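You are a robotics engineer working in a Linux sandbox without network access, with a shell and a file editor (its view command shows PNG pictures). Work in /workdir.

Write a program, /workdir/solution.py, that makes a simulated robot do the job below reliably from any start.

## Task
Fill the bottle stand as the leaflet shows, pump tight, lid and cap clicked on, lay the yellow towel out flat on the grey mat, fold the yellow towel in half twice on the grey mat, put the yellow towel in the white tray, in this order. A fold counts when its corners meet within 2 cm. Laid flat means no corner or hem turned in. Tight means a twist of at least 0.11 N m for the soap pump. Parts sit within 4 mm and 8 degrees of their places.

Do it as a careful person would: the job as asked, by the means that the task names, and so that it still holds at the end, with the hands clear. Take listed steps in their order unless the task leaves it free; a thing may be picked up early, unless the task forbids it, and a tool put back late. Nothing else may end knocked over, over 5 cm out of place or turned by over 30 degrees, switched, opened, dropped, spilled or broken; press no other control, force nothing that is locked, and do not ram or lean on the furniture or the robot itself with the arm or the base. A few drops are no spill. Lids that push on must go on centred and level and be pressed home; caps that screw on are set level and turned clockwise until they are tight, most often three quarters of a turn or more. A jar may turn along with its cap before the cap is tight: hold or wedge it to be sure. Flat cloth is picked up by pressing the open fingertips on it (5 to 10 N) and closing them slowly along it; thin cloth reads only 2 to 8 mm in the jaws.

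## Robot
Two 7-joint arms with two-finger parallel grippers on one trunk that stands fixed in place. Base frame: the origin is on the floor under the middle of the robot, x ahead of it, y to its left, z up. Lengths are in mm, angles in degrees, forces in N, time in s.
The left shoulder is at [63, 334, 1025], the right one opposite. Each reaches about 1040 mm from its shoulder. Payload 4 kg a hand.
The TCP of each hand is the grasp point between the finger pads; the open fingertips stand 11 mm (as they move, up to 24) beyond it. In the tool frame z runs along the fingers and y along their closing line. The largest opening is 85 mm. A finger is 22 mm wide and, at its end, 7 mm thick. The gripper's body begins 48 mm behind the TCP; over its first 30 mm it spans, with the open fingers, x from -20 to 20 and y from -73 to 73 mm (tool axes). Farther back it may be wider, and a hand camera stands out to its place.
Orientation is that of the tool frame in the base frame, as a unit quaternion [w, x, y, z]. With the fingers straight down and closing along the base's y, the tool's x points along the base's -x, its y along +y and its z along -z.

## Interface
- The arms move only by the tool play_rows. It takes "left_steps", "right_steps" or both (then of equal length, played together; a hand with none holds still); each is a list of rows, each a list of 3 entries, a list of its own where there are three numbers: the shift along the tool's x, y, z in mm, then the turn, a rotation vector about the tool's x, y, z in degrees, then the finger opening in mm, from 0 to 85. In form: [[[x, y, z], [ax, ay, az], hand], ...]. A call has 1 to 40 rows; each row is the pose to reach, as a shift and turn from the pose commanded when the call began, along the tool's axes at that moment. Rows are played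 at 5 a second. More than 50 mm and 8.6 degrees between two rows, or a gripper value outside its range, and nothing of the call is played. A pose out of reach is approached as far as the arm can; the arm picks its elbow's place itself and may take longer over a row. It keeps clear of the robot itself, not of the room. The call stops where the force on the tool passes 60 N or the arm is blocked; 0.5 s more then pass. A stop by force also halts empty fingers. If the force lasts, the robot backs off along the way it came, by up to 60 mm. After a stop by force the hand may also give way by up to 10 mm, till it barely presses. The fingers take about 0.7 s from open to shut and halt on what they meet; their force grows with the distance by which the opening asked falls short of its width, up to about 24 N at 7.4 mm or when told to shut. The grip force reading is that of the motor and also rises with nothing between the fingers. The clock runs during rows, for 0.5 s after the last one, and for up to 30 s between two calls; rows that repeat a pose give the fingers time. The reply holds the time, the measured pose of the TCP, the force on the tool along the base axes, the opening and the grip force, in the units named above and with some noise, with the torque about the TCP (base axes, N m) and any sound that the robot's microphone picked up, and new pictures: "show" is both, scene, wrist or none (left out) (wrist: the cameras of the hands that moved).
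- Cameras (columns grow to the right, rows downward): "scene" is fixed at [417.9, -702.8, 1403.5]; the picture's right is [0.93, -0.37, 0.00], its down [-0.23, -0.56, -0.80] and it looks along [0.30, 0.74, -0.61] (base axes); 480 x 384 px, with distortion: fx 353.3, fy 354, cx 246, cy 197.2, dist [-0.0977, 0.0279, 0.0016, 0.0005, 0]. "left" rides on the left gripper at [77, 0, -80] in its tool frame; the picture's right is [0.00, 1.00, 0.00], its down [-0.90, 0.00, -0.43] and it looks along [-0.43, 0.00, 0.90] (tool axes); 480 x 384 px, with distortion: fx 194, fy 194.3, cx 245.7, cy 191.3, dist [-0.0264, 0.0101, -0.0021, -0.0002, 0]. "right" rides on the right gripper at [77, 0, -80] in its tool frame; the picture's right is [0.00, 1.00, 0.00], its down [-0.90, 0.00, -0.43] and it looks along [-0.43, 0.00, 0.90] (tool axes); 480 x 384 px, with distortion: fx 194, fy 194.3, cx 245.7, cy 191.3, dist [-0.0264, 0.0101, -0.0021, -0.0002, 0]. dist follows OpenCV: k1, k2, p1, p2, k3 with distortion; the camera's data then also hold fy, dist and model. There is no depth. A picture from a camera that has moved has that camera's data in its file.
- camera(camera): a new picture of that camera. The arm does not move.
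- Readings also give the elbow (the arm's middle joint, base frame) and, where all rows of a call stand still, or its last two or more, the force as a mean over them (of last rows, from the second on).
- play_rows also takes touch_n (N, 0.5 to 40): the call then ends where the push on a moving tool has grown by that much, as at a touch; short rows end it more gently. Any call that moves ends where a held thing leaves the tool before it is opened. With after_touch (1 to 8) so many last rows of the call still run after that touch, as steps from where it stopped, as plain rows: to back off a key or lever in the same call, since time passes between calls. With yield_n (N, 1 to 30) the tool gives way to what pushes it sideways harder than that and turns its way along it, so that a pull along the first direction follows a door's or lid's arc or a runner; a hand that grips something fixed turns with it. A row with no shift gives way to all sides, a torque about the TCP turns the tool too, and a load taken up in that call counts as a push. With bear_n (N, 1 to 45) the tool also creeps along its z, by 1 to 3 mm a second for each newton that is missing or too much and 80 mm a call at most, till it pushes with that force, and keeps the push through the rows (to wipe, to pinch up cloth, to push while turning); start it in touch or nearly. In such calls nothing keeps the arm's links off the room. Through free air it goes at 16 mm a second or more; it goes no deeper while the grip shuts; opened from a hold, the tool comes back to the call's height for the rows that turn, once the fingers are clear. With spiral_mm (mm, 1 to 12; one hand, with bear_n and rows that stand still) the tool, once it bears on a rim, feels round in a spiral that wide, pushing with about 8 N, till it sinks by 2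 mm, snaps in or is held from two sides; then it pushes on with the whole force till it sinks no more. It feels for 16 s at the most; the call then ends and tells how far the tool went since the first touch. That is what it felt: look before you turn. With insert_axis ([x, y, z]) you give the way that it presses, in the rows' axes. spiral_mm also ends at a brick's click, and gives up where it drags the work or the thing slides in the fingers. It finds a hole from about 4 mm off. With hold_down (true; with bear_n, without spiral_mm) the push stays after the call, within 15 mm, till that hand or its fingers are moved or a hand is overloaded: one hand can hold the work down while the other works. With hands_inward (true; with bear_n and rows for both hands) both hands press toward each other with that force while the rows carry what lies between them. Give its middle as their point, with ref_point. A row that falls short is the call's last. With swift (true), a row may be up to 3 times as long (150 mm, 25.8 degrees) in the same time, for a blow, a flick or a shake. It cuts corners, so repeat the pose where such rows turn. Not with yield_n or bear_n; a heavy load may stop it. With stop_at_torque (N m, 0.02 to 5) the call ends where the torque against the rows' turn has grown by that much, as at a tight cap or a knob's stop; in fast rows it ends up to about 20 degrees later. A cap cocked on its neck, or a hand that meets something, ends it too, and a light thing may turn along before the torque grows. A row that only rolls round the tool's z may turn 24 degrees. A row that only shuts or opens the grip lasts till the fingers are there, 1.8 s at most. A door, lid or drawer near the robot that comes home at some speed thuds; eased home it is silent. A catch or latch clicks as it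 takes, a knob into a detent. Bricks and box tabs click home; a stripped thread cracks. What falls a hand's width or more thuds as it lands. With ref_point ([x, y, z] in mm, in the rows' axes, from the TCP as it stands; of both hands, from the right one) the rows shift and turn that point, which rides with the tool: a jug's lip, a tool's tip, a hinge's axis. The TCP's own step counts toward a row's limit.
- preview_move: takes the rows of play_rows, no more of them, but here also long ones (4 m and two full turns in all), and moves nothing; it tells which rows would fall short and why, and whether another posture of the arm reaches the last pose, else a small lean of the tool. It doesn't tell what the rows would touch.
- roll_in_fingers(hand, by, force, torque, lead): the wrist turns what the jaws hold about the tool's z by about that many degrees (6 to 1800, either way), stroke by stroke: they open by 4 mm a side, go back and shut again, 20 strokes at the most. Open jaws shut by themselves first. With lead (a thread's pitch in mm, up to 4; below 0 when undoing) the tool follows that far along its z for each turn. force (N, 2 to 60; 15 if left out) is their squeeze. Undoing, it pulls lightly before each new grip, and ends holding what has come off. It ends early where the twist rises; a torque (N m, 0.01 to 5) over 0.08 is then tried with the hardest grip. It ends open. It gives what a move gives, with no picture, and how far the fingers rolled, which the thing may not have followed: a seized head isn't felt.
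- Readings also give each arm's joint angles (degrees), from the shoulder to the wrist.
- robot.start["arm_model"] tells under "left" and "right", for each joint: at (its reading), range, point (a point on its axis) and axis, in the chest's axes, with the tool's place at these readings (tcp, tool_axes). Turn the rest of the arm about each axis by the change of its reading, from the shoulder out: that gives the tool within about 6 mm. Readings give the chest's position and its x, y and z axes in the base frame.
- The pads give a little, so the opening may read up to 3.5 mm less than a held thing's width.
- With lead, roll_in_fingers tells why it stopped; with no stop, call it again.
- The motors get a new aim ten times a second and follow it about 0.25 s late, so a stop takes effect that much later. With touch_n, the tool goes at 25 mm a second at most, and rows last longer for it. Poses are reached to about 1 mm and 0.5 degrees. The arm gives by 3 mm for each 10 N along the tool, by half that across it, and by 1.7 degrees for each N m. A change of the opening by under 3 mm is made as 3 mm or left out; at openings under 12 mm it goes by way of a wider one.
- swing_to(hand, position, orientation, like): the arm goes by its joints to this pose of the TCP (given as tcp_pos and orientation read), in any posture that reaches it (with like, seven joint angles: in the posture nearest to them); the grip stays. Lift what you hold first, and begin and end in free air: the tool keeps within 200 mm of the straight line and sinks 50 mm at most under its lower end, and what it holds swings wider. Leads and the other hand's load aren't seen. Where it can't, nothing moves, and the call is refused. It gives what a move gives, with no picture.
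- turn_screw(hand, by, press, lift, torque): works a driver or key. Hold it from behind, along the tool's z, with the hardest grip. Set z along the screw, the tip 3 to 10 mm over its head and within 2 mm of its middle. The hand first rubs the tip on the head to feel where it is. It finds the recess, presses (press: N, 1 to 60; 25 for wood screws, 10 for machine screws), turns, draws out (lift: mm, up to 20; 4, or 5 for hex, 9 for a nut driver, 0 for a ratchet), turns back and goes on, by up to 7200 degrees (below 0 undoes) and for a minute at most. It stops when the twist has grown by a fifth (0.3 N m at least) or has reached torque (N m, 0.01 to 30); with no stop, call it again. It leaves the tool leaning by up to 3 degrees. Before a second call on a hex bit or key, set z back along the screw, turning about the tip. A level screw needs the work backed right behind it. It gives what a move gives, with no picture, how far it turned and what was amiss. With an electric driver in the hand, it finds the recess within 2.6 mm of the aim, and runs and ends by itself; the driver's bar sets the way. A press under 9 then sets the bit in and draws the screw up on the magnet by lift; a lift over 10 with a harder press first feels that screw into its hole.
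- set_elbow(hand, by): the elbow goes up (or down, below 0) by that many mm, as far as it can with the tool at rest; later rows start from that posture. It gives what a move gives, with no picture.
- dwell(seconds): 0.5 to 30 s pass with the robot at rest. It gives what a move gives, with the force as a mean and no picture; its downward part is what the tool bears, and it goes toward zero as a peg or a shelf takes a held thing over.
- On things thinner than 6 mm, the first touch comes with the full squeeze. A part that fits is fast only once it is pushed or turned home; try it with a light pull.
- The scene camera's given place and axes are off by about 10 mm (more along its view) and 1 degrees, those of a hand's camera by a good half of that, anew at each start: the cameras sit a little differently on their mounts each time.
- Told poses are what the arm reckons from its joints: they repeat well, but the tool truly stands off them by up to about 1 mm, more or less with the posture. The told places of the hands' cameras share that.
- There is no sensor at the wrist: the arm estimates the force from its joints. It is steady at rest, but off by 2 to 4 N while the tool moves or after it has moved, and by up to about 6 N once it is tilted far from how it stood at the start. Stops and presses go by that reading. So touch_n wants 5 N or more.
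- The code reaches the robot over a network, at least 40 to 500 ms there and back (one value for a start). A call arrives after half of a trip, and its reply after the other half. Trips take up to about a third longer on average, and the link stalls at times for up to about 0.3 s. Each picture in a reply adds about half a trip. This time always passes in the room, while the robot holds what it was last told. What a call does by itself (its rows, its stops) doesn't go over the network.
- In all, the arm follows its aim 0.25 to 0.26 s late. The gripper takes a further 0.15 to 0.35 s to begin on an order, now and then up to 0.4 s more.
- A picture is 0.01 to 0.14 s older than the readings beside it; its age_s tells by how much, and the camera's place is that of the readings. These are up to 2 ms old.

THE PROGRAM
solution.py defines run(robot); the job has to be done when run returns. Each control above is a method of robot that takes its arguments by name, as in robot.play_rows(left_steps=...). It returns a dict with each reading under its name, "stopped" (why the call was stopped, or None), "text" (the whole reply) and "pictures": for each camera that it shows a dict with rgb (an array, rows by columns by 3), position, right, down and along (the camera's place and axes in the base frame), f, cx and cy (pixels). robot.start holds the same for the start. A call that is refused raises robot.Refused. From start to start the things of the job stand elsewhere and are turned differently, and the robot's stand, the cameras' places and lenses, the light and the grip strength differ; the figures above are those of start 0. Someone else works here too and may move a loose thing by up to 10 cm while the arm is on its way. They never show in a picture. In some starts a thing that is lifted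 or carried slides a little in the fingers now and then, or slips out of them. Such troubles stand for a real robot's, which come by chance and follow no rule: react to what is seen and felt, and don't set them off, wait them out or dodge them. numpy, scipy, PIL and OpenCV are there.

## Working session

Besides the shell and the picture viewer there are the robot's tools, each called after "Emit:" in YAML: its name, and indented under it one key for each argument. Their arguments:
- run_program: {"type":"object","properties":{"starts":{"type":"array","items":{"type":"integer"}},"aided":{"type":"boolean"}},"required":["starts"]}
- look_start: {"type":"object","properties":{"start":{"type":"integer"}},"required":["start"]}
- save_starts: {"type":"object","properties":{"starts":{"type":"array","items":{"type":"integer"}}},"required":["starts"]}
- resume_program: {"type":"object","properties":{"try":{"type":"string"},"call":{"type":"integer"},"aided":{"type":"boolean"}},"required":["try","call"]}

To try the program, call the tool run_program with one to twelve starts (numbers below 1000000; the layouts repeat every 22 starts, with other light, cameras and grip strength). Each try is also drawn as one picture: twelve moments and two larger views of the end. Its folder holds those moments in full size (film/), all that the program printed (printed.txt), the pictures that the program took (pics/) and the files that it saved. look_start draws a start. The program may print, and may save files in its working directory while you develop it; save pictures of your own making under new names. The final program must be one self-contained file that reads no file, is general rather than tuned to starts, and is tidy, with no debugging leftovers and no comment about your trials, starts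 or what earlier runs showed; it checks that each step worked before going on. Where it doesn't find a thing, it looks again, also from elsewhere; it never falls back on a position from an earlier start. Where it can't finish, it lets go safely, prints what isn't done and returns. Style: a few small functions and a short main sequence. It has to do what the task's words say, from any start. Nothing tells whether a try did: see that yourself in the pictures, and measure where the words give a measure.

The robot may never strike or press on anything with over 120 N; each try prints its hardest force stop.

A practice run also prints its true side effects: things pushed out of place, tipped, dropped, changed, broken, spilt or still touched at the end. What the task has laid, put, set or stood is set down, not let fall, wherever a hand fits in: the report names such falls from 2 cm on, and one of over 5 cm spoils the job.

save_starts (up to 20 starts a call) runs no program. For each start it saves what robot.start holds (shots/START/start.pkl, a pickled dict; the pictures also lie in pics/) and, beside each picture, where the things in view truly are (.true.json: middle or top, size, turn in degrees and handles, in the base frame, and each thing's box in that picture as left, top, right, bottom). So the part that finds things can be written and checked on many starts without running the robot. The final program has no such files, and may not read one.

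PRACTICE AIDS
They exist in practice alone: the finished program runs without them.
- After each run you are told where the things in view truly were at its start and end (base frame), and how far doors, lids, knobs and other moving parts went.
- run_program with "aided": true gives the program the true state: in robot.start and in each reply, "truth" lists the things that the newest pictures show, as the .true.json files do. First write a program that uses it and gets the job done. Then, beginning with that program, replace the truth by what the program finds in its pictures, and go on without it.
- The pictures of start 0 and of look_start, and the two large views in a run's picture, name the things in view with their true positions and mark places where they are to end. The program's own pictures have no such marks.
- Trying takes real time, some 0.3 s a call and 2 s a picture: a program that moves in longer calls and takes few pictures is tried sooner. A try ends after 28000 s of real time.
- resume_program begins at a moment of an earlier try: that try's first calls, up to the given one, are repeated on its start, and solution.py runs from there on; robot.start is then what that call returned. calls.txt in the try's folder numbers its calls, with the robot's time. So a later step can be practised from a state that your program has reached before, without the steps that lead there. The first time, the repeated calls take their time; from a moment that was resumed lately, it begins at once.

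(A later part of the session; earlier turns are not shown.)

```bash
cd /workdir; grep -h "^F[QST] " runs/034_start{3,8,13,32,54}/log.txt | cut -c1-420; echo; for r in 031 032; do for d in runs/${r}_start*; do echo $d; grep -h "^F[23S] \|^PLAN tray" $d/log.txt | cut -c1-330; done; done | head -120
```

```text
FQ {"n": 189, "t": 425.2, "v": "R", "after": [[0, 0, 3], [11, 0, 8], [11, 0, 14], [2, -7, 23]], "before": null, "spread": 11, "got": [[1, -6], [14, 0], [14, 0]], "seen": 15, "quad": [[879.9, -87.1, 757.1], [722.6, -77.5, 757.1], [719.7, 69.3, 757.1], [880.0, 74.0, 757.1]], "pics": [189], "top": 782.0, "off": [146.0, 274.0]}
FS {"n": 199, "t": 449.6, "v": "R", "after": [[0, 0, 3], [11, 0, 8], [13, -1, 14], [6, -10, 22]], "before": [[0, 0, 3], [11, 0, 8], [11, 0, 14], [2, -7, 23]], "spread": 13, "got": null, "seen": null, "quad": [[590.3, 97.3, 757.1], [744.2, 89.6, 757.1], [739.5, -54.8, 757.1], [589.2, -61.8, 757.1]], "pics": [], "top": 780.0, "off": [8.0, 286.0]}
FT {"n": 214, "t": 481.4, "v": "R", "after": [[0, 0, 2], [7, 28, 4], [10, 24, 10], [-4, 21, 28]], "before": [[0, 0, 3], [11, 0, 8], [13, -1, 14], [6, -10, 22]], "spread": 29, "got": [[8, 28], [10, 16]], "seen": 13, "quad": [[569.7, -191.6, 757.1], [715.5, -202.8, 757.1], [703.1, -343.5, 757.1], [569.8, -328.1, 757.1]], "pics": [214], "top": 787.0, "off": [-4.0, 5.0]}
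FQ {"n": 150, "t": 384.4, "v": "S", "after": [[0, 0, 3], [12, -1, 6], [17, -5, 19], [5, -11, 25]], "before": null, "spread": 17, "got": [[3, -15], [17, -5], [17, -5]], "seen": 17, "quad": [[813.5, -104.5, 757.4], [676.0, -87.1, 757.4], [687.0, 66.1, 757.4], [837.4, 65.0, 757.4]], "pics": [150], "top": 783.0, "off": [128.0, 259.0]}
FS {"n": 160, "t": 410.2, "v": "S", "after": [[0, 0, 3], [12, -1, 6], [17, -7, 17], [6, -11, 24]], "before": [[0, 0, 3], [12, -1, 6], [17, -5, 19], [5, -11, 25]], "spread": 18, "got": null, "seen": null, "quad": [[547.6, 108.0, 757.4], [693.2, 112.5, 757.4], [718.3, -49.7, 757.4], [575.3, -50.3, 757.4]], "pics": [], "top": 782.0, "off": [5.0, 308.0]}
FT {"n": 175, "t": 444.2, "v": "S", "after": [[0, 0, 3], [-13, 45, 3], [-8, 41, 18], [-19, 38, 24]], "before": [[0, 0, 3], [12, -1, 6], [17, -7, 17], [6, -11, 24]], "spread": 47, "got": [[-18, 39], [-7, 42], [-18, 44]], "seen": 12, "quad": [[579.8, -232.8, 757.4], [713.6, -216.7, 757.4], [693.4, -356.1, 757.4], [572.2, -364.9, 757.4]], "pics": [175], "top": 788.0, "off": [-2.0, -6.0]}
FQ {"n": 145, "t": 323.9, "v": "N", "after": [[0, 0, 3], [10, 6, 8], [19, 1, 11], [7, 5, 23]], "before": null, "spread": 19, "got": [[6, 7], [22, 2]], "seen": 17, "quad": [[878.4, -90.5, 758.0], [728.5, -90.7, 758.0], [720.5, 57.2, 758.0], [872.0, 65.5, 758.0]], "pics": [145], "top": 782.0, "off": [178.0, 220.0]}
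FS {"n": 155, "t": 349.1, "v": "N", "after": [[0, 0, 3], [10, 4, 9], [19, -2, 10], [7, 1, 24]], "before": [[0, 0, 3], [10, 6, 8], [19, 1, 11], [7, 5, 23]], "spread": 19, "got": null, "seen": null, "quad": [[557.2, 98.8, 758.0], [700.4, 107.7, 758.0], [720.6, -35.9, 758.0], [579.4, -57.0, 758.0]], "pics": [], "top": 782.0, "off": [17.0, 279.0]}
FT {"n": 170, "t": 382.0, "v": "N", "after": [[0, 0, 5], [5, 0, 11], [12, -7, 13], [-5, -5, 25]], "before": [[0, 0, 3], [10, 4, 9], [19, -2, 10], [7, 1, 24]], "spread": 18, "got": [[-6, -7], [4, 0], [4, 0]], "seen": 12, "quad": [[577.4, -198.3, 758.0], [694.1, -192.4, 758.0], [673.7, -301.1, 758.0], [560.9, -332.0, 758.0]], "pics": [170], "top": 789.0, "off": [-5.0, 7.0]}
FQ {"n": 163, "t": 350.6, "v": "S", "after": [[0, 0, 3], [4, -4, 7], [16, 4, 5], [8, 5, 23]], "before": null, "spread": 17, "got": [[4, 7], [18, 6]], "seen": 13, "quad": [[869.0, -66.0, 758.0], [715.8, -86.6, 758.0], [703.9, 73.9, 758.0], [857.9, 95.5, 758.0]], "pics": [163], "top": 780.0, "off": [139.0, 250.0]}
FS {"n": 173, "t": 375.8, "v": "S", "after": [[0, 0, 3], [5, -4, 6], [18, 3, 3], [12, 2, 21]], "before": [[0, 0, 3], [4, -4, 7], [16, 4, 5], [8, 5, 23]], "spread": 18, "got": null, "seen": null, "quad": [[577.1, 87.5, 758.0], [720.6, 100.0, 758.0], [732.3, -52.6, 758.0], [589.8, -73.6, 758.0]], "pics": [], "top": 779.0, "off": [8.0, 257.0]}
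FT {"n": 188, "t": 407.8, "v": "S", "after": [[0, 0, 3], [-4, -3, 9], [5, 6, 10], [-11, 10, 22]], "before": [[0, 0, 3], [5, -4, 6], [18, 3, 3], [12, 2, 21]], "spread": 16, "got": [[-12, 9], [7, 6]], "seen": 19, "quad": [[587.5, -202.9, 758.0], [718.7, -182.2, 758.0], [713.7, -319.2, 758.0], [573.5, -328.2, 758.0]], "pics": [188], "top": 780.0, "off": [-1.0, -7.0]}
FQ {"n": 94, "t": 220.6, "v": "N", "after": [[0, 0, 3], [7, 0, 9], [14, 6, 13], [4, -2, 24]], "before": null, "spread": 15, "got": [[2, -1], [16, 8], [16, 8]], "seen": 17, "quad": [[866.2, -67.4, 757.7], [718.8, -82.6, 757.7], [702.7, 65.0, 757.7], [848.5, 93.1, 757.7]], "pics": [94], "top": 783.0, "off": [141.0, 247.0]}
FS {"n": 104, "t": 248.0, "v": "N", "after": [[0, 0, 3], [8, 1, 8], [16, 7, 12], [7, -2, 24]], "before": [[0, 0, 3], [7, 0, 9], [14, 6, 13], [4, -2, 24]], "spread": 17, "got": null, "seen": null, "quad": [[567.5, 83.1, 757.7], [712.5, 97.8, 757.7], [728.2, -51.8, 757.7], [590.4, -69.5, 757.7]], "pics": [], "top": 783.0, "off": [4.0, 260.0]}
FT {"n": 119, "t": 283.4, "v": "N", "after": [[0, 0, 3], [3, 0, 9], [3, 6, 13], [-9, 4, 22]], "before": [[0, 0, 3], [8, 1, 8], [16, 7, 12], [7, -2, 24]], "spread": 13, "got": [[-11, 5], [3, 6]], "seen": 14, "quad": [[589.2, -195.9, 757.7], [720.9, -184.7, 757.7], [715.8, -315.2, 757.7], [578.5, -324.7, 757.7]], "pics": [119], "top": 782.0, "off": [0.0, 2.0]}

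runs/031_start10
F2 {"n": 95, "t": 188.5, "v": "C", "spread": 19, "seen": [[-8, 2], [-12, -141], [-164, -145], [-160, 4]], "want": [[0, 0], [-4, -142], [-164, -144], [-155, 2]], "quad": [[870.0, -52.0, 757.0], [728.0, -65.0, 757.0], [706.0, 85.0, 757.0], [854.0, 99.0, 757.0]], "order_": [1, 0, 3, 2], "top": 788.0, "pics": [], "before": [[-2, -6,
F3 {"n": 104, "t": 207.5, "v": "slide", "ok": true, "spread": [19, 20], "before": [[0, 0, 3], [5, 5, 8], [10, 6, 18], [-7, -4, 26]], "pinched": null, "off": [94.0, 5.0], "there": 2, "top": 786.0, "size": [160.0, 151.0, 149.0, 141.0], "quad": [[724.0, 264.0, 757.0], [814.0, 143.0, 757.0], [700.0, 48.0, 757.0], [607.0, 154.0, 757.
PLAN tray 0.39 0.39 left -95 0 0 1 [698.0, -5.0, 775.0]
F3 {"n": 119, "t": 234.9, "v": "Y", "ok": true, "spread": [20, 19], "before": [[0, 0, 3], [5, 5, 8], [8, 8, 15], [-10, -2, 24]], "pinched": [[-4, -4, 3], [0, 3, 9], [1, 3, 16], [-16, -5, 27]], "off": [4.0, 2.0], "there": 1, "top": 783.0, "size": [156.0, 154.0, 146.0, 139.0], "quad": [[708.0, 178.0, 757.0], [807.0, 60.0, 757.0], 
PLAN tray 0.38 0.38 left -94 0 0 1 [690.0, -54.0, 775.0]
F3 {"n": 135, "t": 264.9, "v": "X", "ok": true, "spread": [19, 19], "before": [[0, 0, 3], [4, 6, 8], [5, 7, 16], [-13, -1, 24]], "pinched": [[0, -6, 3], [4, 0, 8], [4, -2, 14], [-15, -6, 25]], "off": [1.0, 4.0], "there": 1, "top": 781.0, "size": [153.0, 150.0, 152.0, 138.0], "quad": [[703.0, 96.0, 757.0], [799.0, -19.0, 757.0], 
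PLAN tray 0.4 0.4 right -95 0 0 -29 [586.0, -303.0, 775.0]
F3 {"n": 150, "t": 291.6, "v": "Y", "ok": true, "spread": [19, 22], "before": [[0, 0, 3], [4, 6, 8], [5, 2, 16], [-13, -3, 24]], "pinched": [[-4, -6, 3], [1, -1, 9], [0, -4, 14], [-18, -7, 23]], "off": [-20.0, 11.0], "there": 0, "top": 779.0, "size": [136.0, 139.0, 124.0, 128.0], "quad": [[659.0, -165.0, 757.0], [694.0, -300.0, 
runs/031_start13
F2 {"n": 94, "t": 191.6, "v": "C", "spread": 16, "seen": [[-14, 6], [-10, -138], [-162, -144], [-163, 2]], "want": [[0, 0], [-5, -142], [-166, -144], [-156, 2]], "quad": [[862.0, -44.0, 758.0], [719.0, -64.0, 758.0], [697.0, 86.0, 758.0], [842.0, 104.0, 758.0]], "order_": [1, 0, 3, 2], "top": 782.0, "pics": [], "before": [[-5, 0
F3 {"n": 103, "t": 212.9, "v": "slide", "ok": true, "spread": [16, 21], "before": [[0, 0, 3], [5, 1, 9], [5, 2, 16], [-11, 0, 21]], "pinched": null, "off": [84.0, 109.0], "there": 2, "top": 781.0, "size": [166.0, 150.0, 145.0, 135.0], "quad": [[590.0, 254.0, 758.0], [735.0, 215.0, 758.0], [705.0, 74.0, 758.0], [571.0, 90.0, 758.
PLAN tray 0.4 0.4 left -102 0 0 2 [621.0, 19.0, 775.0]
F3 {"n": 118, "t": 242.1, "v": "S", "ok": true, "spread": [21, 21], "before": [[0, 0, 3], [5, 1, 9], [6, 3, 16], [-16, 4, 20]], "pinched": [[-14, 1, 3], [-11, 2, 9], [-12, 4, 14], [-31, 5, 19]], "off": [6.0, -7.0], "there": 1, "top": 780.0, "size": [161.0, 152.0, 139.0, 140.0], "quad": [[562.0, 167.0, 758.0], [711.0, 138.0, 758.
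PLAN tray 0.4 0.4 left -98 0 0 1 [611.0, -55.0, 775.0]
F3 {"n": 133, "t": 269.1, "v": "T", "ok": true, "spread": [21, 24], "before": [[0, 0, 3], [4, 1, 10], [3, 3, 15], [-16, 9, 19]], "pinched": [[-14, 1, 3], [-10, 2, 9], [-12, 4, 14], [-35, 7, 18]], "off": [5.0, -1.0], "there": 1, "top": 779.0, "size": [161.0, 155.0, 139.0, 133.0], "quad": [[549.0, 85.0, 758.0], [700.0, 53.0, 758.0
PLAN tray 0.4 0.4 right -98 0 0 15 [638.0, -313.0, 775.0]
F3 {"n": 149, "t": 300.2, "v": "S", "ok": true, "spread": [24, 26], "before": [[0, 0, 3], [3, 0, 10], [1, 3, 16], [-20, 10, 19]], "pinched": [[-11, 2, 3], [-8, 3, 9], [-11, 5, 14], [-34, 11, 18]], "off": [-6.0, -5.0], "there": 0, "top": 781.0, "size": [140.0, 137.0, 114.0, 137.0], "quad": [[565.0, -206.0, 758.0], [702.0, -197.0,
runs/031_start16
F2 {"n": 113, "t": 235.6, "v": "C", "spread": 18, "seen": [[-8, 1], [-16, -142], [-162, -146], [-159, 8]], "want": [[0, 0], [1, -144], [-160, -145], [-156, 1]], "quad": [[852.0, -81.0, 758.0], [710.0, -67.0, 758.0], [712.0, 79.0, 758.0], [866.0, 69.0, 758.0]], "order_": [1, 0, 3, 2], "top": 784.0, "pics": [], "before": [[-6, 2, 
F3 {"n": 123, "t": 259.2, "v": "slide", "ok": true, "spread": [18, 18], "before": [[0, 0, 3], [7, 0, 9], [11, 2, 17], [-6, -6, 22]], "pinched": null, "off": [99.0, 25.0], "there": 2, "top": 781.0, "size": [164.0, 147.0, 150.0, 136.0], "quad": [[732.0, 263.0, 758.0], [814.0, 140.0, 758.0], [694.0, 50.0, 758.0], [608.0, 156.0, 758
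PLAN tray 0.4 0.4 left -97 0 0 2 [696.0, 28.0, 775.0]
F3 {"n": 138, "t": 286.2, "v": "X", "ok": true, "spread": [18, 18], "before": [[0, 0, 3], [6, 0, 9], [8, 3, 18], [-10, -2, 22]], "pinched": [[-1, -6, 3], [5, -7, 10], [3, -4, 21], [-13, -6, 22]], "off": [-0.0, 5.0], "there": 1, "top": 782.0, "size": [147.0, 141.0, 152.0, 140.0], "quad": [[715.0, 168.0, 758.0], [809.0, 62.0, 758.
PLAN tray 0.4 0.4 right -96 0 0 1 [688.0, -86.0, 775.0]
F3 {"n": 154, "t": 316.8, "v": "Y", "ok": true, "spread": [18, 20], "before": [[0, 0, 3], [6, -1, 10], [5, 1, 16], [-13, -1, 21]], "pinched": [[-3, -8, 3], [2, -10, 10], [1, -7, 19], [-17, -7, 22]], "off": [6.0, -0.0], "there": 1, "top": 780.0, "size": [153.0, 147.0, 151.0, 135.0], "quad": [[696.0, 91.0, 758.0], [796.0, -16.0, 7
PLAN tray 0.4 0.4 right -93 0 0 -29 [592.0, -312.0, 775.0]
F3 {"n": 169, "t": 346.3, "v": "X", "ok": true, "spread": [20, 20], "before": [[0, 0, 3], [5, -2, 10], [3, 1, 17], [-15, 0, 21]], "pinched": [[-2, -6, 3], [3, -8, 9], [0, -6, 16], [-17, -5, 20]], "off": [-8.0, 1.0], "there": 0, "top": 781.0, "size": [133.0, 140.0, 129.0, 136.0], "quad": [[651.0, -198.0, 758.0], [692.0, -331.0, 7
runs/031_start18
runs/031_start21
F2 {"n": 134, "t": 317.7, "v": "C", "spread": 12, "seen": [[4, 1], [-2, -145], [-157, -145], [-157, 3]], "want": [[0, 0], [3, -144], [-157, -145], [-157, 1]], "quad": [[272.0, -478.0, 758.0], [379.0, -380.0, 758.0], [488.0, -490.0, 758.0], [383.0, -594.0, 758.0]], "order_": [3, 2, 1, 0], "top": 784.0, "pics": [], "before": [[-3,
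F3 {"n": 143, "t": 335.1, "v": "slide", "ok": true, "spread": [12, 13], "before": [[0, 0, 3], [7, -3, 6], [6, -3, 14], [-6, -3, 25]], "pinched": null, "off": [-48.0, 138.0], "there": 2, "top": 782.0, "size": [164.0, 149.0, 152.0, 145.0], "quad": [[505.0, -300.0, 758.0], [606.0, -409.0, 758.0], [499.0, -516.0, 758.0], [391.0, -41
PLAN tray 0.4 0.4 right -135 0 0 1 [403.0, -508.0, 775.0]
F3 {"n": 160, "t": 371.8, "v": "T", "ok": true, "spread": [13, 19], "before": [[0, 0, 3], [8, -4, 6], [8, -6, 14], [-5, -5, 25]], "pinched": [[-10, 0, 3], [-2, -2, 6], [-4, -5, 14], [-21, -2, 23]], "off": [7.0, -6.0], "there": 1, "top": 779.0, "size": [164.0, 153.0, 150.0, 142.0], "quad": [[443.0, -355.0, 758.0], [547.0, -468.0,
PLAN tray 0.4 0.4 right -136 0 0 0 [338.0, -568.0, 775.0]
F3 {"n": 177, "t": 404.7, "v": "S", "ok": true, "spread": [19, 20], "before": [[0, 0, 3], [8, -4, 6], [7, -6, 14], [-11, -1, 25]], "pinched": [[-21, 0, 3], [-13, -2, 6], [-14, -4, 14], [-34, -1, 22]], "off": [10.0, -4.0], "there": 1, "top": 780.0, "size": [164.0, 159.0, 149.0, 135.0], "quad": [[381.0, -415.0, 758.0], [489.0, -53
PLAN tray 0.4 0.4 right -139 0 0 3 [153.0, -750.0, 775.0]
F3 {"n": 197, "t": 440.9, "v": "T", "ok": true, "spread": [20, 22], "before": [[0, 0, 3], [7, -4, 6], [6, -7, 14], [-13, -2, 25]], "pinched": [[-18, -3, 3], [-11, -5, 7], [-11, -8, 14], [-33, -5, 23]], "off": [-8.0, 2.0], "there": 0, "top": 779.0, "size": [158.0, 146.0, 138.0, 135.0], "quad": [[192.0, -610.0, 758.0], [295.0, -71
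runs/031_start25
F2 {"n": 95, "t": 179.3, "v": "C", "spread": 16, "seen": [[-7, 4], [-12, -138], [-163, -139], [-161, 12]], "want": [[0, 0], [-2, -138], [-162, -141], [-154, 3]], "quad": [[847.0, -54.0, 758.0], [705.0, -58.0, 758.0], [694.0, 92.0, 758.0], [845.0, 100.0, 758.0]], "order_": [1, 0, 3, 2], "top": 785.0, "pics": [], "before": [[-2, 5
F3 {"n": 104, "t": 200.0, "v": "slide", "ok": true, "spread": [16, 17], "before": [[0, 0, 3], [3, -3, 9], [6, -6, 18], [-10, -6, 26]], "pinched": null, "off": [75.0, 109.0], "there": 2, "top": 784.0, "size": [146.0, 152.0, 153.0, 142.0], "quad": [[591.0, 236.0, 758.0], [743.0, 224.0, 758.0], [716.0, 73.0, 758.0], [575.0, 90.0, 7
PLAN tray 0.4 0.4 left -100 0 0 1 [634.0, 25.0, 775.0]
F3 {"n": 119, "t": 225.6, "v": "T", "ok": true, "spread": [17, 21], "before": [[0, 0, 3], [2, -2, 9], [3, -3, 18], [-14, -1, 25]], "pinched": [[-10, 2, 3], [-7, 0, 10], [-8, -1, 17], [-30, 4, 23]], "off": [4.0, -3.0], "there": 1, "top": 781.0, "size": [156.0, 156.0, 138.0, 139.0], "quad": [[572.0, 161.0, 758.0], [725.0, 132.0, 7
PLAN tray 0.4 0.4 left -99 0 0 1 [619.0, -62.0, 775.0]
F3 {"n": 135, "t": 255.3, "v": "S", "ok": true, "spread": [21, 22], "before": [[0, 0, 3], [1, -2, 10], [0, -4, 16], [-19, 5, 23]], "pinched": [[-16, 1, 3], [-14, 0, 9], [-15, -2, 15], [-36, 4, 21]], "off": [2.0, -5.0], "there": 1, "top": 783.0, "size": [161.0, 154.0, 137.0, 138.0], "quad": [[559.0, 82.0, 758.0], [709.0, 49.0, 75
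PLAN tray 0.4 0.4 right -100 0 0 11 [633.0, -326.0, 775.0]
F3 {"n": 150, "t": 281.6, "v": "T", "ok": true, "spread": [22, 44], "before": [[0, 0, 3], [1, -3, 10], [1, -5, 17], [-20, 5, 23]], "pinched": [[-11, -1, 3], [-9, -3, 10], [-10, -5, 16], [-38, 5, 21]], "off": [-5.0, -2.0], "there": 0, "top": 781.0, "size": [137.0, 144.0, 119.0, 136.0], "quad": [[560.0, -218.0, 758.0], [704.0, -22
runs/031_start3
F2 {"n": 95, "t": 179.6, "v": "C", "spread": 20, "seen": [[-7, 6], [-11, -138], [-162, -147], [-162, 3]], "want": [[0, 0], [-6, -142], [-166, -144], [-157, 2]], "quad": [[857.0, -62.0, 758.0], [714.0, -68.0, 758.0], [695.0, 82.0, 758.0], [844.0, 92.0, 758.0]], "order_": [1, 0, 3, 2], "top": 787.0, "pics": [], "before": [[-6, -7,
F3 {"n": 104, "t": 199.8, "v": "slide", "ok": true, "spread": [20, 20], "before": [[0, 0, 3], [7, 9, 9], [10, 11, 15], [-8, 1, 23]], "pinched": null, "off": [90.0, 108.0], "there": 2, "top": 786.0, "size": [168.0, 154.0, 143.0, 143.0], "quad": [[586.0, 258.0, 758.0], [732.0, 211.0, 758.0], [709.0, 69.0, 758.0], [568.0, 91.0, 758
PLAN tray 0.4 0.4 left -99 0 0 1 [627.0, 23.0, 775.0]
F3 {"n": 119, "t": 225.3, "v": "T", "ok": true, "spread": [20, 22], "before": [[0, 0, 3], [6, 10, 9], [7, 12, 14], [-12, 3, 22]], "pinched": [[-10, 0, 3], [-5, 10, 9], [-5, 12, 14], [-27, 7, 23]], "off": [5.0, 2.0], "there": 1, "top": 785.0, "size": [163.0, 154.0, 142.0, 141.0], "quad": [[577.0, 172.0, 758.0], [723.0, 124.0, 758
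PLAN tray 0.4 0.4 left -102 0 0 1 [606.0, -64.0, 775.0]
F3 {"n": 135, "t": 254.5, "v": "S", "ok": true, "spread": [22, 28], "before": [[0, 0, 3], [4, 9, 9], [5, 12, 14], [-17, 10, 22]], "pinched": [[-16, 0, 3], [-14, 10, 8], [-13, 13, 14], [-41, 12, 20]], "off": [3.0, -1.0], "there": 1, "top": 785.0, "size": [165.0, 156.0, 149.0, 135.0], "quad": [[554.0, 88.0, 758.0], [706.0, 52.0, 7
PLAN tray 0.4 0.4 right -101 0 0 13 [633.0, -331.0, 775.0]
F3 {"n": 150, "t": 280.3, "v": "T", "ok": true, "spread": [28, 36], "before": [[0, 0, 3], [4, 9, 9], [4, 11, 15], [-23, 16, 20]], "pinched": [[-9, -1, 3], [-5, 8, 9], [-7, 11, 14], [-39, 16, 20]], "off": [-3.0, -5.0], "there": 0, "top": 783.0, "size": [143.0, 128.0, 124.0, 144.0], "quad": [[560.0, -215.0, 758.0], [688.0, -223.0,
runs/031_start32
F2 {"n": 95, "t": 178.5, "v": "C", "spread": 27, "seen": [[2, 3], [-18, -148], [-166, -146], [-158, 8]], "want": [[0, 0], [-8, -147], [-165, -149], [-155, 2]], "quad": [[866.0, -70.0, 758.0], [713.0, -59.0, 758.0], [706.0, 88.0, 758.0], [860.0, 90.0, 758.0]], "order_": [1, 0, 3, 2], "top": 787.0, "pics": [], "before": [[-5, -20,
F3 {"n": 104, "t": 196.9, "v": "slide", "ok": true, "spread": [27, 29], "before": [[0, 0, 3], [5, 19, 8], [10, 21, 16], [-8, -1, 22]], "pinched": null, "off": [88.0, 16.0], "there": 2, "top": 784.0, "size": [164.0, 161.0, 148.0, 151.0], "quad": [[720.0, 265.0, 758.0], [816.0, 136.0, 758.0], [703.0, 41.0, 758.0], [600.0, 153.0, 7
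PLAN tray 0.4 0.4 left -94 0 0 0 [699.0, -13.0, 775.0]
F3 {"n": 119, "t": 222.9, "v": "Y", "ok": true, "spread": [29, 28], "before": [[0, 0, 3], [5, 19, 6], [8, 22, 13], [-13, 2, 21]], "pinched": [[-3, -4, 3], [3, 15, 5], [2, 18, 10], [-16, 0, 21]], "off": [0.0, 2.0], "there": 1, "top": 783.0, "size": [160.0, 164.0, 143.0, 149.0], "quad": [[714.0, 185.0, 758.0], [809.0, 51.0, 758.0]
PLAN tray 0.38 0.38 left -96 0 0 -1 [690.0, -57.0, 776.0]
F3 {"n": 134, "t": 248.3, "v": "X", "ok": true, "spread": [28, 28], "before": [[0, 0, 3], [5, 20, 7], [4, 22, 14], [-16, 3, 21]], "pinched": [[0, -8, 3], [5, 11, 3], [5, 13, 8], [-16, -2, 21]], "off": [3.0, 3.0], "there": 1, "top": 782.0, "size": [160.0, 163.0, 143.0, 147.0], "quad": [[710.0, 106.0, 758.0], [793.0, -35.0, 758.0]
PLAN tray 0.4 0.4 right -99 0 0 -25 [586.0, -304.0, 775.0]
F3 {"n": 150, "t": 278.5, "v": "Y", "ok": true, "spread": [28, 30], "before": [[0, 0, 3], [4, 18, 6], [3, 22, 13], [-18, 3, 21]], "pinched": [[-4, -4, 3], [0, 14, 4], [-1, 16, 10], [-22, -2, 20]], "off": [-20.0, 5.0], "there": 0, "top": 781.0, "size": [132.0, 152.0, 121.0, 130.0], "quad": [[671.0, -158.0, 758.0], [694.0, -308.0,
runs/031_start35
F2 {"n": 95, "t": 182.2, "v": "C", "spread": 27, "seen": [[2, 5], [-24, -143], [-166, -140], [-160, 14]], "want": [[0, 0], [-7, -140], [-166, -143], [-154, 4]], "quad": [[867.0, -62.0, 757.0], [717.0, -48.0, 757.0], [709.0, 94.0, 757.0], [862.0, 100.0, 757.0]], "order_": [1, 0, 3, 2], "top": 787.0, "pics": [], "before": [[-6, -1
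F3 {"n": 104, "t": 202.1, "v": "slide", "ok": true, "spread": [27, 28], "before": [[0, 0, 3], [7, 11, 7], [15, 11, 15], [-5, -8, 22]], "pinched": null, "off": [73.0, 122.0], "there": 2, "top": 783.0, "size": [171.0, 162.0, 141.0, 150.0], "quad": [[592.0, 261.0, 757.0], [746.0, 210.0, 757.0], [719.0, 71.0, 757.0], [571.0, 91.0, 7
PLAN tray 0.4 0.4 left -101 0 0 -1 [630.0, 19.0, 775.0]
F3 {"n": 119, "t": 227.0, "v": "S", "ok": true, "spread": [28, 27], "before": [[0, 0, 3], [9, 10, 7], [13, 12, 14], [-9, -4, 23]], "pinched": [[-14, -2, 3], [-10, 10, 7], [-5, 11, 12], [-25, -3, 21]], "off": [3.0, 3.0], "there": 1, "top": 783.0, "size": [167.0, 157.0, 139.0, 146.0], "quad": [[584.0, 179.0, 757.0], [732.0, 127.0,
PLAN tray 0.4 0.4 left -104 0 0 0 [610.0, -52.0, 775.0]
F3 {"n": 134, "t": 252.0, "v": "T", "ok": true, "spread": [27, 29], "before": [[0, 0, 3], [7, 10, 7], [12, 10, 15], [-14, 1, 23]], "pinched": [[-16, -2, 3], [-11, 10, 6], [-6, 11, 12], [-34, 1, 22]], "off": [4.0, -0.0], "there": 1, "top": 784.0, "size": [149.0, 157.0, 148.0, 137.0], "quad": [[555.0, 91.0, 757.0], [708.0, 55.0, 7
PLAN tray 0.4 0.4 right -102 0 0 17 [637.0, -312.0, 775.0]
F3 {"n": 150, "t": 281.1, "v": "S", "ok": true, "spread": [29, 32], "before": [[0, 0, 3], [11, 10, 6], [17, 9, 12], [-11, 1, 21]], "pinched": [[-12, -1, 3], [-3, 10, 4], [3, 10, 9], [-24, 0, 21]], "off": [-2.0, -3.0], "there": 0, "top": 777.0, "size": [160.0, 143.0, 115.0, 149.0], "quad": [[546.0, -186.0, 757.0], [688.0, -205.0,
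runs/031_start5
F2 {"n": 111, "t": 245.2, "v": "C", "spread": 15, "seen": [[3, 7], [0, -146], [-160, -143], [-163, 6]], "want": [[0, 0], [1, -146], [-160, -145], [-160, 0]], "quad": [[860.0, 61.0, 757.0], [706.0, 57.0, 757.0], [710.0, -102.0, 757.0], [859.0, -105.0, 757.0]], "order_": [2, 3, 0, 1], "top": 787.0, "pics": [], "before": [[-4, 1, 8
F3 {"n": 120, "t": 262.6, "v": "slide", "ok": true, "spread": [15, 14], "before": [[0, 0, 6], [6, -1, 12], [5, 3, 21], [-9, 2, 25]], "pinched": null, "off": [29.0, -27.0], "there": 2, "top": 786.0, "size": [166.0, 151.0, 156.0, 149.0], "quad": [[701.0, 60.0, 757.0], [593.0, -46.0, 757.0], [701.0, -159.0, 757.0], [814.0, -61.0, 7
PLAN tray 0.4 0.4 right -93 0 0 -2 [695.0, -213.0, 775.0]
F3 {"n": 135, "t": 292.1, "v": "Y", "ok": true, "spread": [14, 18], "before": [[0, 0, 5], [6, -2, 11], [6, 3, 19], [-8, 0, 24]], "pinched": [[-4, -6, 5], [3, -9, 11], [1, -4, 22], [-15, -3, 25]], "off": [4.0, 6.0], "there": 1, "top": 781.0, "size": [166.0, 150.0, 150.0, 139.0], "quad": [[706.0, -21.0, 757.0], [598.0, -124.0, 757
PLAN tray 0.4 0.4 right -96 0 0 -2 [689.0, -259.0, 775.0]
F3 {"n": 150, "t": 321.6, "v": "X", "ok": true, "spread": [18, 24], "before": [[0, 0, 6], [6, -3, 11], [5, -1, 20], [-12, -1, 24]], "pinched": [[-4, -1, 5], [1, -4, 10], [-1, -2, 19], [-21, -1, 22]], "off": [4.0, 4.0], "there": 1, "top": 780.0, "size": [167.0, 151.0, 143.0, 141.0], "quad": [[711.0, -101.0, 757.0], [595.0, -198.0
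PLAN tray 0.18 0.18 right -103 0 0 -25 [567.0, -493.0, 775.0]
F3 {"n": 165, "t": 353.2, "v": "Y", "ok": true, "spread": [24, 22], "before": [[0, 0, 6], [4, -3, 10], [2, -3, 19], [-19, 1, 23]], "pinched": [[-4, -5, 5], [2, -8, 11], [-3, -7, 22], [-23, -4, 23]], "off": [-12.0, 1.0], "there": 0, "top": 783.0, "size": [160.0, 145.0, 137.0, 131.0], "quad": [[673.0, -343.0, 757.0], [532.0, -378.
runs/031_start54
F2 {"n": 95, "t": 208.1, "v": "C", "spread": 20, "seen": [[-7, 2], [-12, -141], [-163, -149], [-161, 1]], "want": [[0, 0], [-5, -145], [-164, -146], [-154, 1]], "quad": [[876.0, -56.0, 758.0], [733.0, -70.0, 758.0], [705.0, 78.0, 758.0], [854.0, 96.0, 758.0]], "order_": [1, 0, 3, 2], "top": 787.0, "pics": [], "before": [[-4, -10
F3 {"n": 104, "t": 229.2, "v": "slide", "ok": true, "spread": [20, 21], "before": [[0, 0, 3], [5, 8, 9], [7, 11, 19], [-10, 0, 27]], "pinched": null, "off": [100.0, 5.0], "there": 2, "top": 785.0, "size": [160.0, 151.0, 148.0, 144.0], "quad": [[718.0, 263.0, 758.0], [809.0, 143.0, 758.0], [699.0, 45.0, 758.0], [603.0, 152.0, 758
PLAN tray 0.4 0.4 left -93 0 0 1 [700.0, 24.0, 775.0]
F3 {"n": 119, "t": 259.2, "v": "X", "ok": true, "spread": [21, 20], "before": [[0, 0, 3], [5, 8, 8], [6, 12, 15], [-14, 4, 24]], "pinched": [[-1, -5, 3], [3, 3, 8], [2, 6, 15], [-16, 2, 25]], "off": [-2.0, 5.0], "there": 1, "top": 783.0, "size": [152.0, 149.0, 148.0, 143.0], "quad": [[703.0, 177.0, 758.0], [806.0, 70.0, 758.0], 
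PLAN tray 0.38 0.38 right -89 4 0 1 [706.0, -90.0, 775.0]
F3 {"n": 135, "t": 292.7, "v": "Y", "ok": true, "spread": [20, 20], "before": [[0, 0, 3], [5, 7, 9], [3, 11, 17], [-15, 5, 25]], "pinched": [[-3, -7, 3], [2, 1, 8], [-1, 4, 14], [-19, 1, 24]], "off": [3.0, 8.0], "there": 1, "top": 781.0, "size": [151.0, 151.0, 153.0, 138.0], "quad": [[701.0, 91.0, 758.0], [812.0, -12.0, 758.0], 
PLAN tray 0.4 0.4 right -89 0 0 -35 [610.0, -281.0, 775.0]
F3 {"n": 150, "t": 324.1, "v": "X", "ok": true, "spread": [20, 18], "before": [[0, 0, 3], [4, 6, 9], [2, 10, 16], [-17, 5, 24]], "pinched": [[-1, -6, 3], [3, 1, 8], [0, 3, 14], [-18, 2, 24]], "off": [-1.0, -3.0], "there": 0, "top": 778.0, "size": [130.0, 137.0, 131.0, 134.0], "quad": [[686.0, -168.0, 758.0], [712.0, -303.0, 758.
runs/031_start8
F2 {"n": 114, "t": 258.7, "v": "C", "spread": 26, "seen": [[-2, 2], [-1, -158], [-156, -161], [-154, -2]], "want": [[0, 0], [4, -160], [-145, -159], [-146, 0]], "quad": [[848.0, -89.0, 757.0], [689.0, -72.0, 757.0], [704.0, 83.0, 757.0], [862.0, 62.0, 757.0]], "order_": [2, 1, 0, 3], "top": 794.0, "pics": [], "before": [[-8, -4,
F3 {"n": 124, "t": 284.3, "v": "slide", "ok": true, "spread": [26, 26], "before": [[0, 0, 3], [8, 5, 9], [10, 2, 14], [-6, -18, 25]], "pinched": null, "off": [82.0, 138.0], "there": 2, "top": 791.0, "size": [154.0, 149.0, 152.0, 154.0], "quad": [[581.0, 243.0, 757.0], [730.0, 240.0, 757.0], [732.0, 88.0, 757.0], [578.0, 89.0, 75
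PLAN tray 0.4 0.4 left -89 0 0 0 [657.0, 24.0, 775.0]
F3 {"n": 139, "t": 312.0, "v": "S", "ok": true, "spread": [26, 24], "before": [[0, 0, 3], [8, 4, 9], [12, 0, 13], [-4, -20, 25]], "pinched": [[-12, -4, 3], [-5, 1, 9], [-2, -1, 14], [-17, -19, 24]], "off": [7.0, -5.0], "there": 1, "top": 789.0, "size": [152.0, 161.0, 150.0, 140.0], "quad": [[573.0, 158.0, 757.0], [734.0, 157.0, 
PLAN tray 0.4 0.4 left -94 0 0 0 [645.0, -51.0, 775.0]
F3 {"n": 154, "t": 340.4, "v": "T", "ok": true, "spread": [24, 23], "before": [[0, 0, 4], [8, 2, 10], [10, -2, 15], [-8, -17, 24]], "pinched": [[-14, -4, 3], [-7, -1, 9], [-4, -4, 14], [-20, -18, 22]], "off": [8.0, -4.0], "there": 1, "top": 780.0, "size": [152.0, 161.0, 152.0, 143.0], "quad": [[571.0, 79.0, 757.0], [732.0, 71.0,
PLAN tray 0.4 0.4 right -97 0 0 8 [638.0, -347.0, 775.0]
F3 {"n": 170, "t": 372.6, "v": "S", "ok": true, "spread": [23, 61], "before": [[0, 0, 4], [8, 0, 10], [10, -2, 15], [-12, -10, 26]], "pinched": [[-16, -4, 3], [-8, -1, 9], [-6, -3, 14], [-28, -14, 23]], "off": [-8.0, -5.0], "there": 0, "top": 779.0, "size": [144.0, 158.0, 150.0, 117.0], "quad": [[538.0, -225.0, 757.0], [695.0, -
runs/032_start10
F2 {"n": 177, "t": 370.8, "v": "C", "spread": 17, "seen": [[0, 10], [0, -145], [-151, -145], [-150, 6]], "want": [[0, 0], [7, -145], [-153, -145], [-155, 0]], "quad": [[864.0, -81.0, 757.0], [710.0, -84.0, 757.0], [707.0, 67.0, 757.0], [858.0, 69.0, 757.0]], "order_": [0, 1, 2, 3], "top": 782.0, "pics": [175, 177], "before": [[0
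F3 {"n": 187, "t": 395.6, "v": "slide", "ok": true, "spread": [17, 18], "before": [[0, 0, 3], [3, -2, 8], [11, -2, 12], [-4, 6, 23]], "pinched": null, "off": [-38.0, 132.0], "there": 2, "top": 780.0, "size": [147.0, 151.0, 152.0, 141.0], "quad": [[579.0, 101.0, 757.0], [730.0, 93.0, 757.0], [720.0, -58.0, 757.0], [580.0, -46.0, 
PLAN tray 0.4 0.4 right -94 0 0 4 [644.0, -308.0, 775.0]
F3 {"n": 205, "t": 428.1, "v": "M", "ok": true, "spread": [18, 25], "before": [[0, 0, 3], [2, -3, 8], [7, 0, 13], [-9, 10, 23]], "pinched": [[-14, 2, 3], [-12, 0, 8], [-9, 3, 13], [-33, 13, 21]], "off": [-9.0, -4.0], "there": 0, "top": 787.0, "size": [127.0, 133.0, 131.0, 131.0], "quad": [[574.0, -201.0, 757.0], [707.0, -188.0, 
runs/032_start13
F2 {"n": 176, "t": 380.1, "v": "C", "spread": 19, "seen": [[-5, 13], [-10, -146], [-155, -146], [-160, 6]], "want": [[0, 0], [-4, -146], [-164, -144], [-154, -2]], "quad": [[885.0, -88.0, 758.0], [725.0, -96.0, 758.0], [714.0, 48.0, 758.0], [865.0, 65.0, 758.0]], "order_": [0, 1, 2, 3], "top": 783.0, "pics": [174, 176], "before"
F3 {"n": 186, "t": 406.1, "v": "slide", "ok": true, "spread": [19, 22], "before": [[0, 0, 3], [7, -1, 9], [16, 4, 13], [-3, 12, 21]], "pinched": null, "off": [-17.0, 153.0], "there": 2, "top": 780.0, "size": [171.0, 157.0, 146.0, 139.0], "quad": [[560.0, 116.0, 758.0], [716.0, 96.0, 758.0], [715.0, -50.0, 758.0], [576.0, -54.0, 
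PLAN tray 0.4 0.4 right -90 0 0 2 [638.0, -317.0, 775.0]
F3 {"n": 204, "t": 441.6, "v": "H", "ok": true, "spread": [22, 24], "before": [[0, 0, 3], [7, 0, 9], [14, 5, 13], [-6, 15, 21]], "pinched": [[-14, 1, 3], [-7, 1, 9], [-3, 8, 13], [-27, 15, 17]], "off": [1.0, -5.0], "there": 0, "top": 779.0, "size": [148.0, 137.0, 121.0, 134.0], "quad": [[572.0, -196.0, 758.0], [709.0, -202.0, 75
runs/032_start16
F2 {"n": 177, "t": 372.7, "v": "C", "spread": 26, "seen": [[0, 3], [3, -152], [-146, -155], [-153, 12]], "want": [[0, 0], [6, -157], [-154, -154], [-158, -3]], "quad": [[886.0, -81.0, 758.0], [731.0, -81.0, 758.0], [729.0, 67.0, 758.0], [896.0, 73.0, 758.0]], "order_": [0, 1, 2, 3], "top": 784.0, "pics": [175, 177], "before": [[
F3 {"n": 187, "t": 397.9, "v": "slide", "ok": true, "spread": [26, 25], "before": [[0, 0, 3], [5, -18, 10], [6, -4, 7], [3, 8, 9]], "pinched": null, "off": [-42.0, 169.0], "there": 2, "top": 782.0, "size": [159.0, 161.0, 154.0, 152.0], "quad": [[558.0, 92.0, 758.0], [718.0, 109.0, 758.0], [719.0, -45.0, 758.0], [568.0, -66.0, 75
PLAN tray 0.4 0.4 right -90 0 0 -2 [627.0, -345.0, 775.0]
F3 {"n": 205, "t": 433.3, "v": "M", "ok": true, "spread": [25, 30], "before": [[0, 0, 3], [5, -18, 9], [8, -4, 6], [5, 7, 10]], "pinched": [[-11, -1, 3], [-4, -18, 8], [-4, -4, 6], [-15, 6, 5]], "off": [-1.0, -5.0], "there": 0, "top": 780.0, "size": [129.0, 142.0, 125.0, 138.0], "quad": [[540.0, -233.0, 758.0], [682.0, -229.0, 7
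runs/032_start18
runs/032_start21
runs/032_start25
F2 {"n": 178, "t": 362.5, "v": "C", "spread": 15, "seen": [[5, 5], [4, -148], [-152, -143], [-152, 9]], "want": [[0, 0], [5, -144], [-155, -145], [-156, 1]], "quad": [[879.0, -65.0, 758.0], [726.0, -74.0, 758.0], [721.0, 82.0, 758.0], [873.0, 92.0, 758.0]], "order_": [0, 1, 2, 3], "top": 783.0, "pics": [176, 178], "before": [[-4
F3 {"n": 188, "t": 386.5, "v": "slide", "ok": true, "spread": [15, 15], "before": [[0, 0, 3], [5, 3, 8], [15, 4, 13], [3, 4, 23]], "pinched": null, "off": [-55.0, 136.0], "there": 2, "top": 781.0, "size": [151.0, 145.0, 153.0, 141.0], "quad": [[602.0, 103.0, 758.0], [746.0, 86.0, 758.0], [725.0, -66.0, 758.0], [585.0, -47.0, 758
```

```bash
cd /workdir; cat tools/zoom.py tools/ph.py; ls runs/034_start8 runs/034_start8/v runs/034_start8/film; tail -30 runs/034_start8/log.txt | cut -c1-260
```

```text
import sys,pickle,cv2,numpy as np
# zoom.py out cols half size RUN start:pic ...   crops round the towel's true centre
out,cols,half,size,run=sys.argv[1],int(sys.argv[2]),float(sys.argv[3]),int(sys.argv[4]),sys.argv[5]
import glob
tiles=[]
for a in sys.argv[6:]:
    s,n=a.split(':'); f=glob.glob(f'runs/{run}_start{s}/v/{int(n):03d}_*.pkl')[0]
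    d=pickle.load(open(f,'rb')); p=d['pic']; t=[t for t in d['truth'] if 'towel' in t['name']]
    c=np.array(t[0]['centre'] if t else (715,90,750.)); A=np.array([p[k] for k in ('right','down','along')])
    l=A@(c-np.array(p['position'])); px=np.array([p['cx'],p['cy']])+p['f']*l[:2]/l[2]; h=half/l[2]*p['f']
    M=np.array([[size/2/h,0,size/2-px[0]*size/2/h],[0,size/2/h,size*0.375-px[1]*size/2/h]])
    im=cv2.warpAffine(np.ascontiguousarray(p['rgb'][...,::-1]),M,(size,size*3//4),flags=cv2.INTER_CUBIC)
    cv2.putText(im,a,(4,14),0,0.5,(0,0,255),1); tiles.append(im)
while len(tiles)%cols: tiles.append(np.zeros_like(tiles[0]))
cv2.imwrite(out,np.vstack([np.hstack(tiles[i:i+cols]) for i in range(0,len(tiles),cols)]))
import sys,pickle,cv2,glob,numpy as np
# ph.py cols RUN start:pic ... crops round the fingers
cols,run=int(sys.argv[1]),sys.argv[2]; T=[]
for a in sys.argv[3:]:
    s,n=a.split(':'); f=glob.glob(f'/workdir/runs/{run}_start{s}/v/{int(n):03d}_*.pkl')[0]; d=pickle.load(open(f,'rb'))
    im=cv2.resize(np.ascontiguousarray(d['pic']['rgb'][150:330,145:345,::-1]),None,fx=1.6,fy=1.6,interpolation=cv2.INTER_CUBIC)
    cv2.putText(im,a+d['cam'][0],(4,14),0,0.5,(0,0,255),1); T.append(im)
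while len(T)%cols: T.append(np.zeros_like(T[0]))
cv2.imwrite('/workdir/viz/a.png',np.vstack([np.hstack(T[i:i+cols]) for i in range(0,len(T),cols)]))
runs/034_start8:
calls.txt
film
film.png
log.txt
pics
printed.txt
solution.py
v

runs/034_start8/film:
00_0s.png
01_28s.png
02_47s.png
03_76s.png
04_106s.png
05_127s.png
06_160s.png
07_194s.png
08_247s.png
09_311s.png
10_368s.png
11_448s.png

runs/034_start8/v:
004_right.pkl
006_right.pkl
008_right.pkl
010_right.pkl
012_right.pkl
018_left.pkl
020_left.pkl
022_left.pkl
024_left.pkl
026_left.pkl
033_right.pkl
035_right.pkl
037_right.pkl
039_right.pkl
049_left.pkl
051_left.pkl
066_left.pkl
068_left.pkl
070_left.pkl
072_left.pkl
087_left.pkl
089_left.pkl
104_left.pkl
106_left.pkl
108_left.pkl
110_right.pkl
112_left.pkl
114_right.pkl
128_left.pkl
130_left.pkl
132_left.pkl
135_right.pkl
146_right.pkl
148_right.pkl
150_right.pkl
158_left.pkl
160_left.pkl
171_right.pkl
173_right.pkl
175_right.pkl
#159 t=410.2 rt=1156 play_rows {'swift': True} | l n=7 p=[517.2, 20.8, 922.1] w=85.3 gf=0.1 F=[0.9, -1.3, 0.0] Tz=0.14 q=[85, 62, 95, 97, -68, 71, 16] >> stops so far: 1
#160 t=None rt=1158 camera {'camera': 'left'}
SEEN 160 0.27 0.25 [[557, 91], [551, 101], [546, 95], [547, 83]] [(0.46, 144), (0.41, 2), (0.39, 150), (0.36, 204)]
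FS {"n": 160, "t": 410.2, "v": "S", "after": [[0, 0, 3], [12, -1, 6], [17, -7, 17], [6, -11, 24]], "before": [[0, 0, 3], [12, -1, 6], [17, -5, 19], [5, -11, 25]], "spread": 18, "got": null, "seen": null, "quad": [[547.6, 108.0, 757.4], [693.2, 112.5, 757.4], [
TRAY 160 [ 636.9 -277.6  739.4] 1.95 ([637.0, -283.0, 752.0], -88.0)
PLAN tray 0.4 right -81 0 -9 [639.0, -347.0, 775.0]
#161 t=414.2 rt=1162 play_rows {'swift': True} | l n=11 p=[384.9, 564.2, 1037.5] w=85.3 gf=0.1 F=[-0.1, -0.7, 0.2] Tz=-0.03 q=[30, 26, 94, 104, -32, 72, 36] >> stops so far: 1
#162 t=418.4 rt=1167 play_rows {'swift': True} | r n=13 p=[641.6, -35.8, 802.2] w=84.8 gf=0.1 F=[-0.3, -0.6, 0.2] Tz=0.09 q=[17, 63, -28, 53, 27, 70, -121] >> stops so far: 1
#163 t=419.9 rt=1171 play_rows {} | r n=3 p=[640.8, -34.9, 772.4] w=85.3 gf=0.5 F=[-0.8, 0.1, 1.5] Tz=0.25 q=[17, 65, -27, 54, 27, 66, -122] >> stops so far: 1
#164 t=424.1 rt=1200 play_rows {'bear_n': 10, 'insert_axis': [-0.0, 0.0, 1.0]} | r n=7 p=[643.6, -33.1, 780.7] w=18.8 gf=26.8 F=[0.7, 0.0, 11.1] Tz=0.18 q=[17, 64, -27, 54, 26, 66, -122] >> stops so far: 1
SHUT 12.87 -0.51 18.8
#165 t=425.5 rt=1212 play_rows {} | r n=3 p=[640.5, -34.5, 787.9] w=18.1 gf=24.2 F=[1.3, -0.3, 0.2] Tz=-0.12 q=[17, 64, -27, 54, 26, 68, -121] >> stops so far: 1
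PINCH {'right': 18.1}
#166 t=429.7 rt=1242 play_rows {} | r n=17 p=[642.8, -345.1, 782.1] w=17.6 gf=23.3 F=[-0.1, 2.6, 12.7] Tz=0.26 q=[-15, 55, -27, 75, 26, 55, -106] >> stops so far: 1
HELD {'right': (17.6, [-0.1, 2.6, 12.7])}
#167 t=431.3 rt=1256 play_rows {'bear_n': 6, 'insert_axis': [0.0, 0.01, 1.0]} | r n=4 p=[641.8, -346.7, 783.5] w=17.6 gf=23.0 F=[0.2, 1.9, 6.4] Tz=0.2 q=[-15, 55, -26, 75, 26, 55, -106] >> stops so far: 1
#168 t=434.3 rt=1277 play_rows {'bear_n': 6, 'insert_axis': [-0.0, 0.01, 1.0]} | r n=7 p=[640.7, -347.5, 772.1] w=85.3 gf=0.0 F=[0.1, -0.3, 2.3] Tz=0.04 q=[-15, 56, -26, 75, 27, 54, -106] >> stops so far: 1
#169 t=435.9 rt=1285 play_rows {} | r n=4 p=[639.6, -347.4, 841.7] w=85.3 gf=0.1 F=[0.6, -0.4, 0.0] Tz=0.12 q=[-15, 50, -27, 73, 23, 62, -104] >> stops so far: 1
#170 t=438.5 rt=1288 play_rows {'swift': True} | r n=9 p=[531.5, -231.9, 922.9] w=85.3 gf=0.2 F=[-1.6, -1.5, -0.3] Tz=0.33 q=[-9, 27, -40, 108, 47, 46, -78] >> stops so far: 1
#171 t=None rt=1290 camera {'camera': 'right'}
#172 t=441.5 rt=1294 play_rows {'swift': True} | r n=7 p=[540.2, -342.2, 922.0] w=85.3 gf=0.0 F=[-0.5, -1.0, 0.6] Tz=0.1 q=[-56, 58, -91, 107, 65, 63, -18] >> stops so far: 1
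#173 t=None rt=1295 camera {'camera': 'right'}
SEEN 173 0.24 0.18 [[556, -238], [554, -227], [550, -231], [596, -223]] [(0.48, 120), (0.15, 168), (0.12, 11), (-1.57, 82), (-12.51, 55)]
TRAY 173 [ 636.3 -282.1  739.4] 2.03 ([637.0, -283.0, 752.0], -88.0)
#174 t=444.2 rt=1299 play_rows {'swift': True} | r n=5 p=[500.0, -247.5, 868.4] w=85.3 gf=0.1 F=[-0.3, -0.6, 0.4] Tz=0.22 q=[-28, 42, -60, 108, 50, 51, -45] >> stops so far: 1
#175 t=None rt=1301 camera {'camera': 'right'}
FT {"n": 175, "t": 444.2, "v": "S", "after": [[0, 0, 3], [-13, 45, 3], [-8, 41, 18], [-19, 38, 24]], "before": [[0, 0, 3], [12, -1, 6], [17, -7, 17], [6, -11, 24]], "spread": 47, "got": [[-18, 39], [-7, 42], [-18, 44]], "seen": 12, "quad": [[579.8, -232.8, 757
DONE 444.2
#176 t=445.6 rt=1303 play_rows {} | r n=1 p=[500.1, -247.7, 868.3] w=85.3 gf=0.1 F=[-0.3, -0.6, 0.3] Tz=0.22 q=[-28, 42, -60, 108, 50, 51, -44] >> stops so far: 1
#177 t=448.1 rt=1307 play_rows {'swift': True} | r n=8 p=[388.7, -565.3, 1035.5] w=85.3 gf=0.0 F=[-0.6, -0.6, -0.1] Tz=0.2 q=[-92, 22, -76, 100, 26, 66, -25] >> stops so far: 1
```

```bash
cd /workdir; python3 tools/zoom.py viz/a.png 3 140 480 034 8:160 8:173 8:175 3:199 3:212 3:214 54:104 54:117 54:119 13:155 13:168 13:170
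```

```text
(no output)
```

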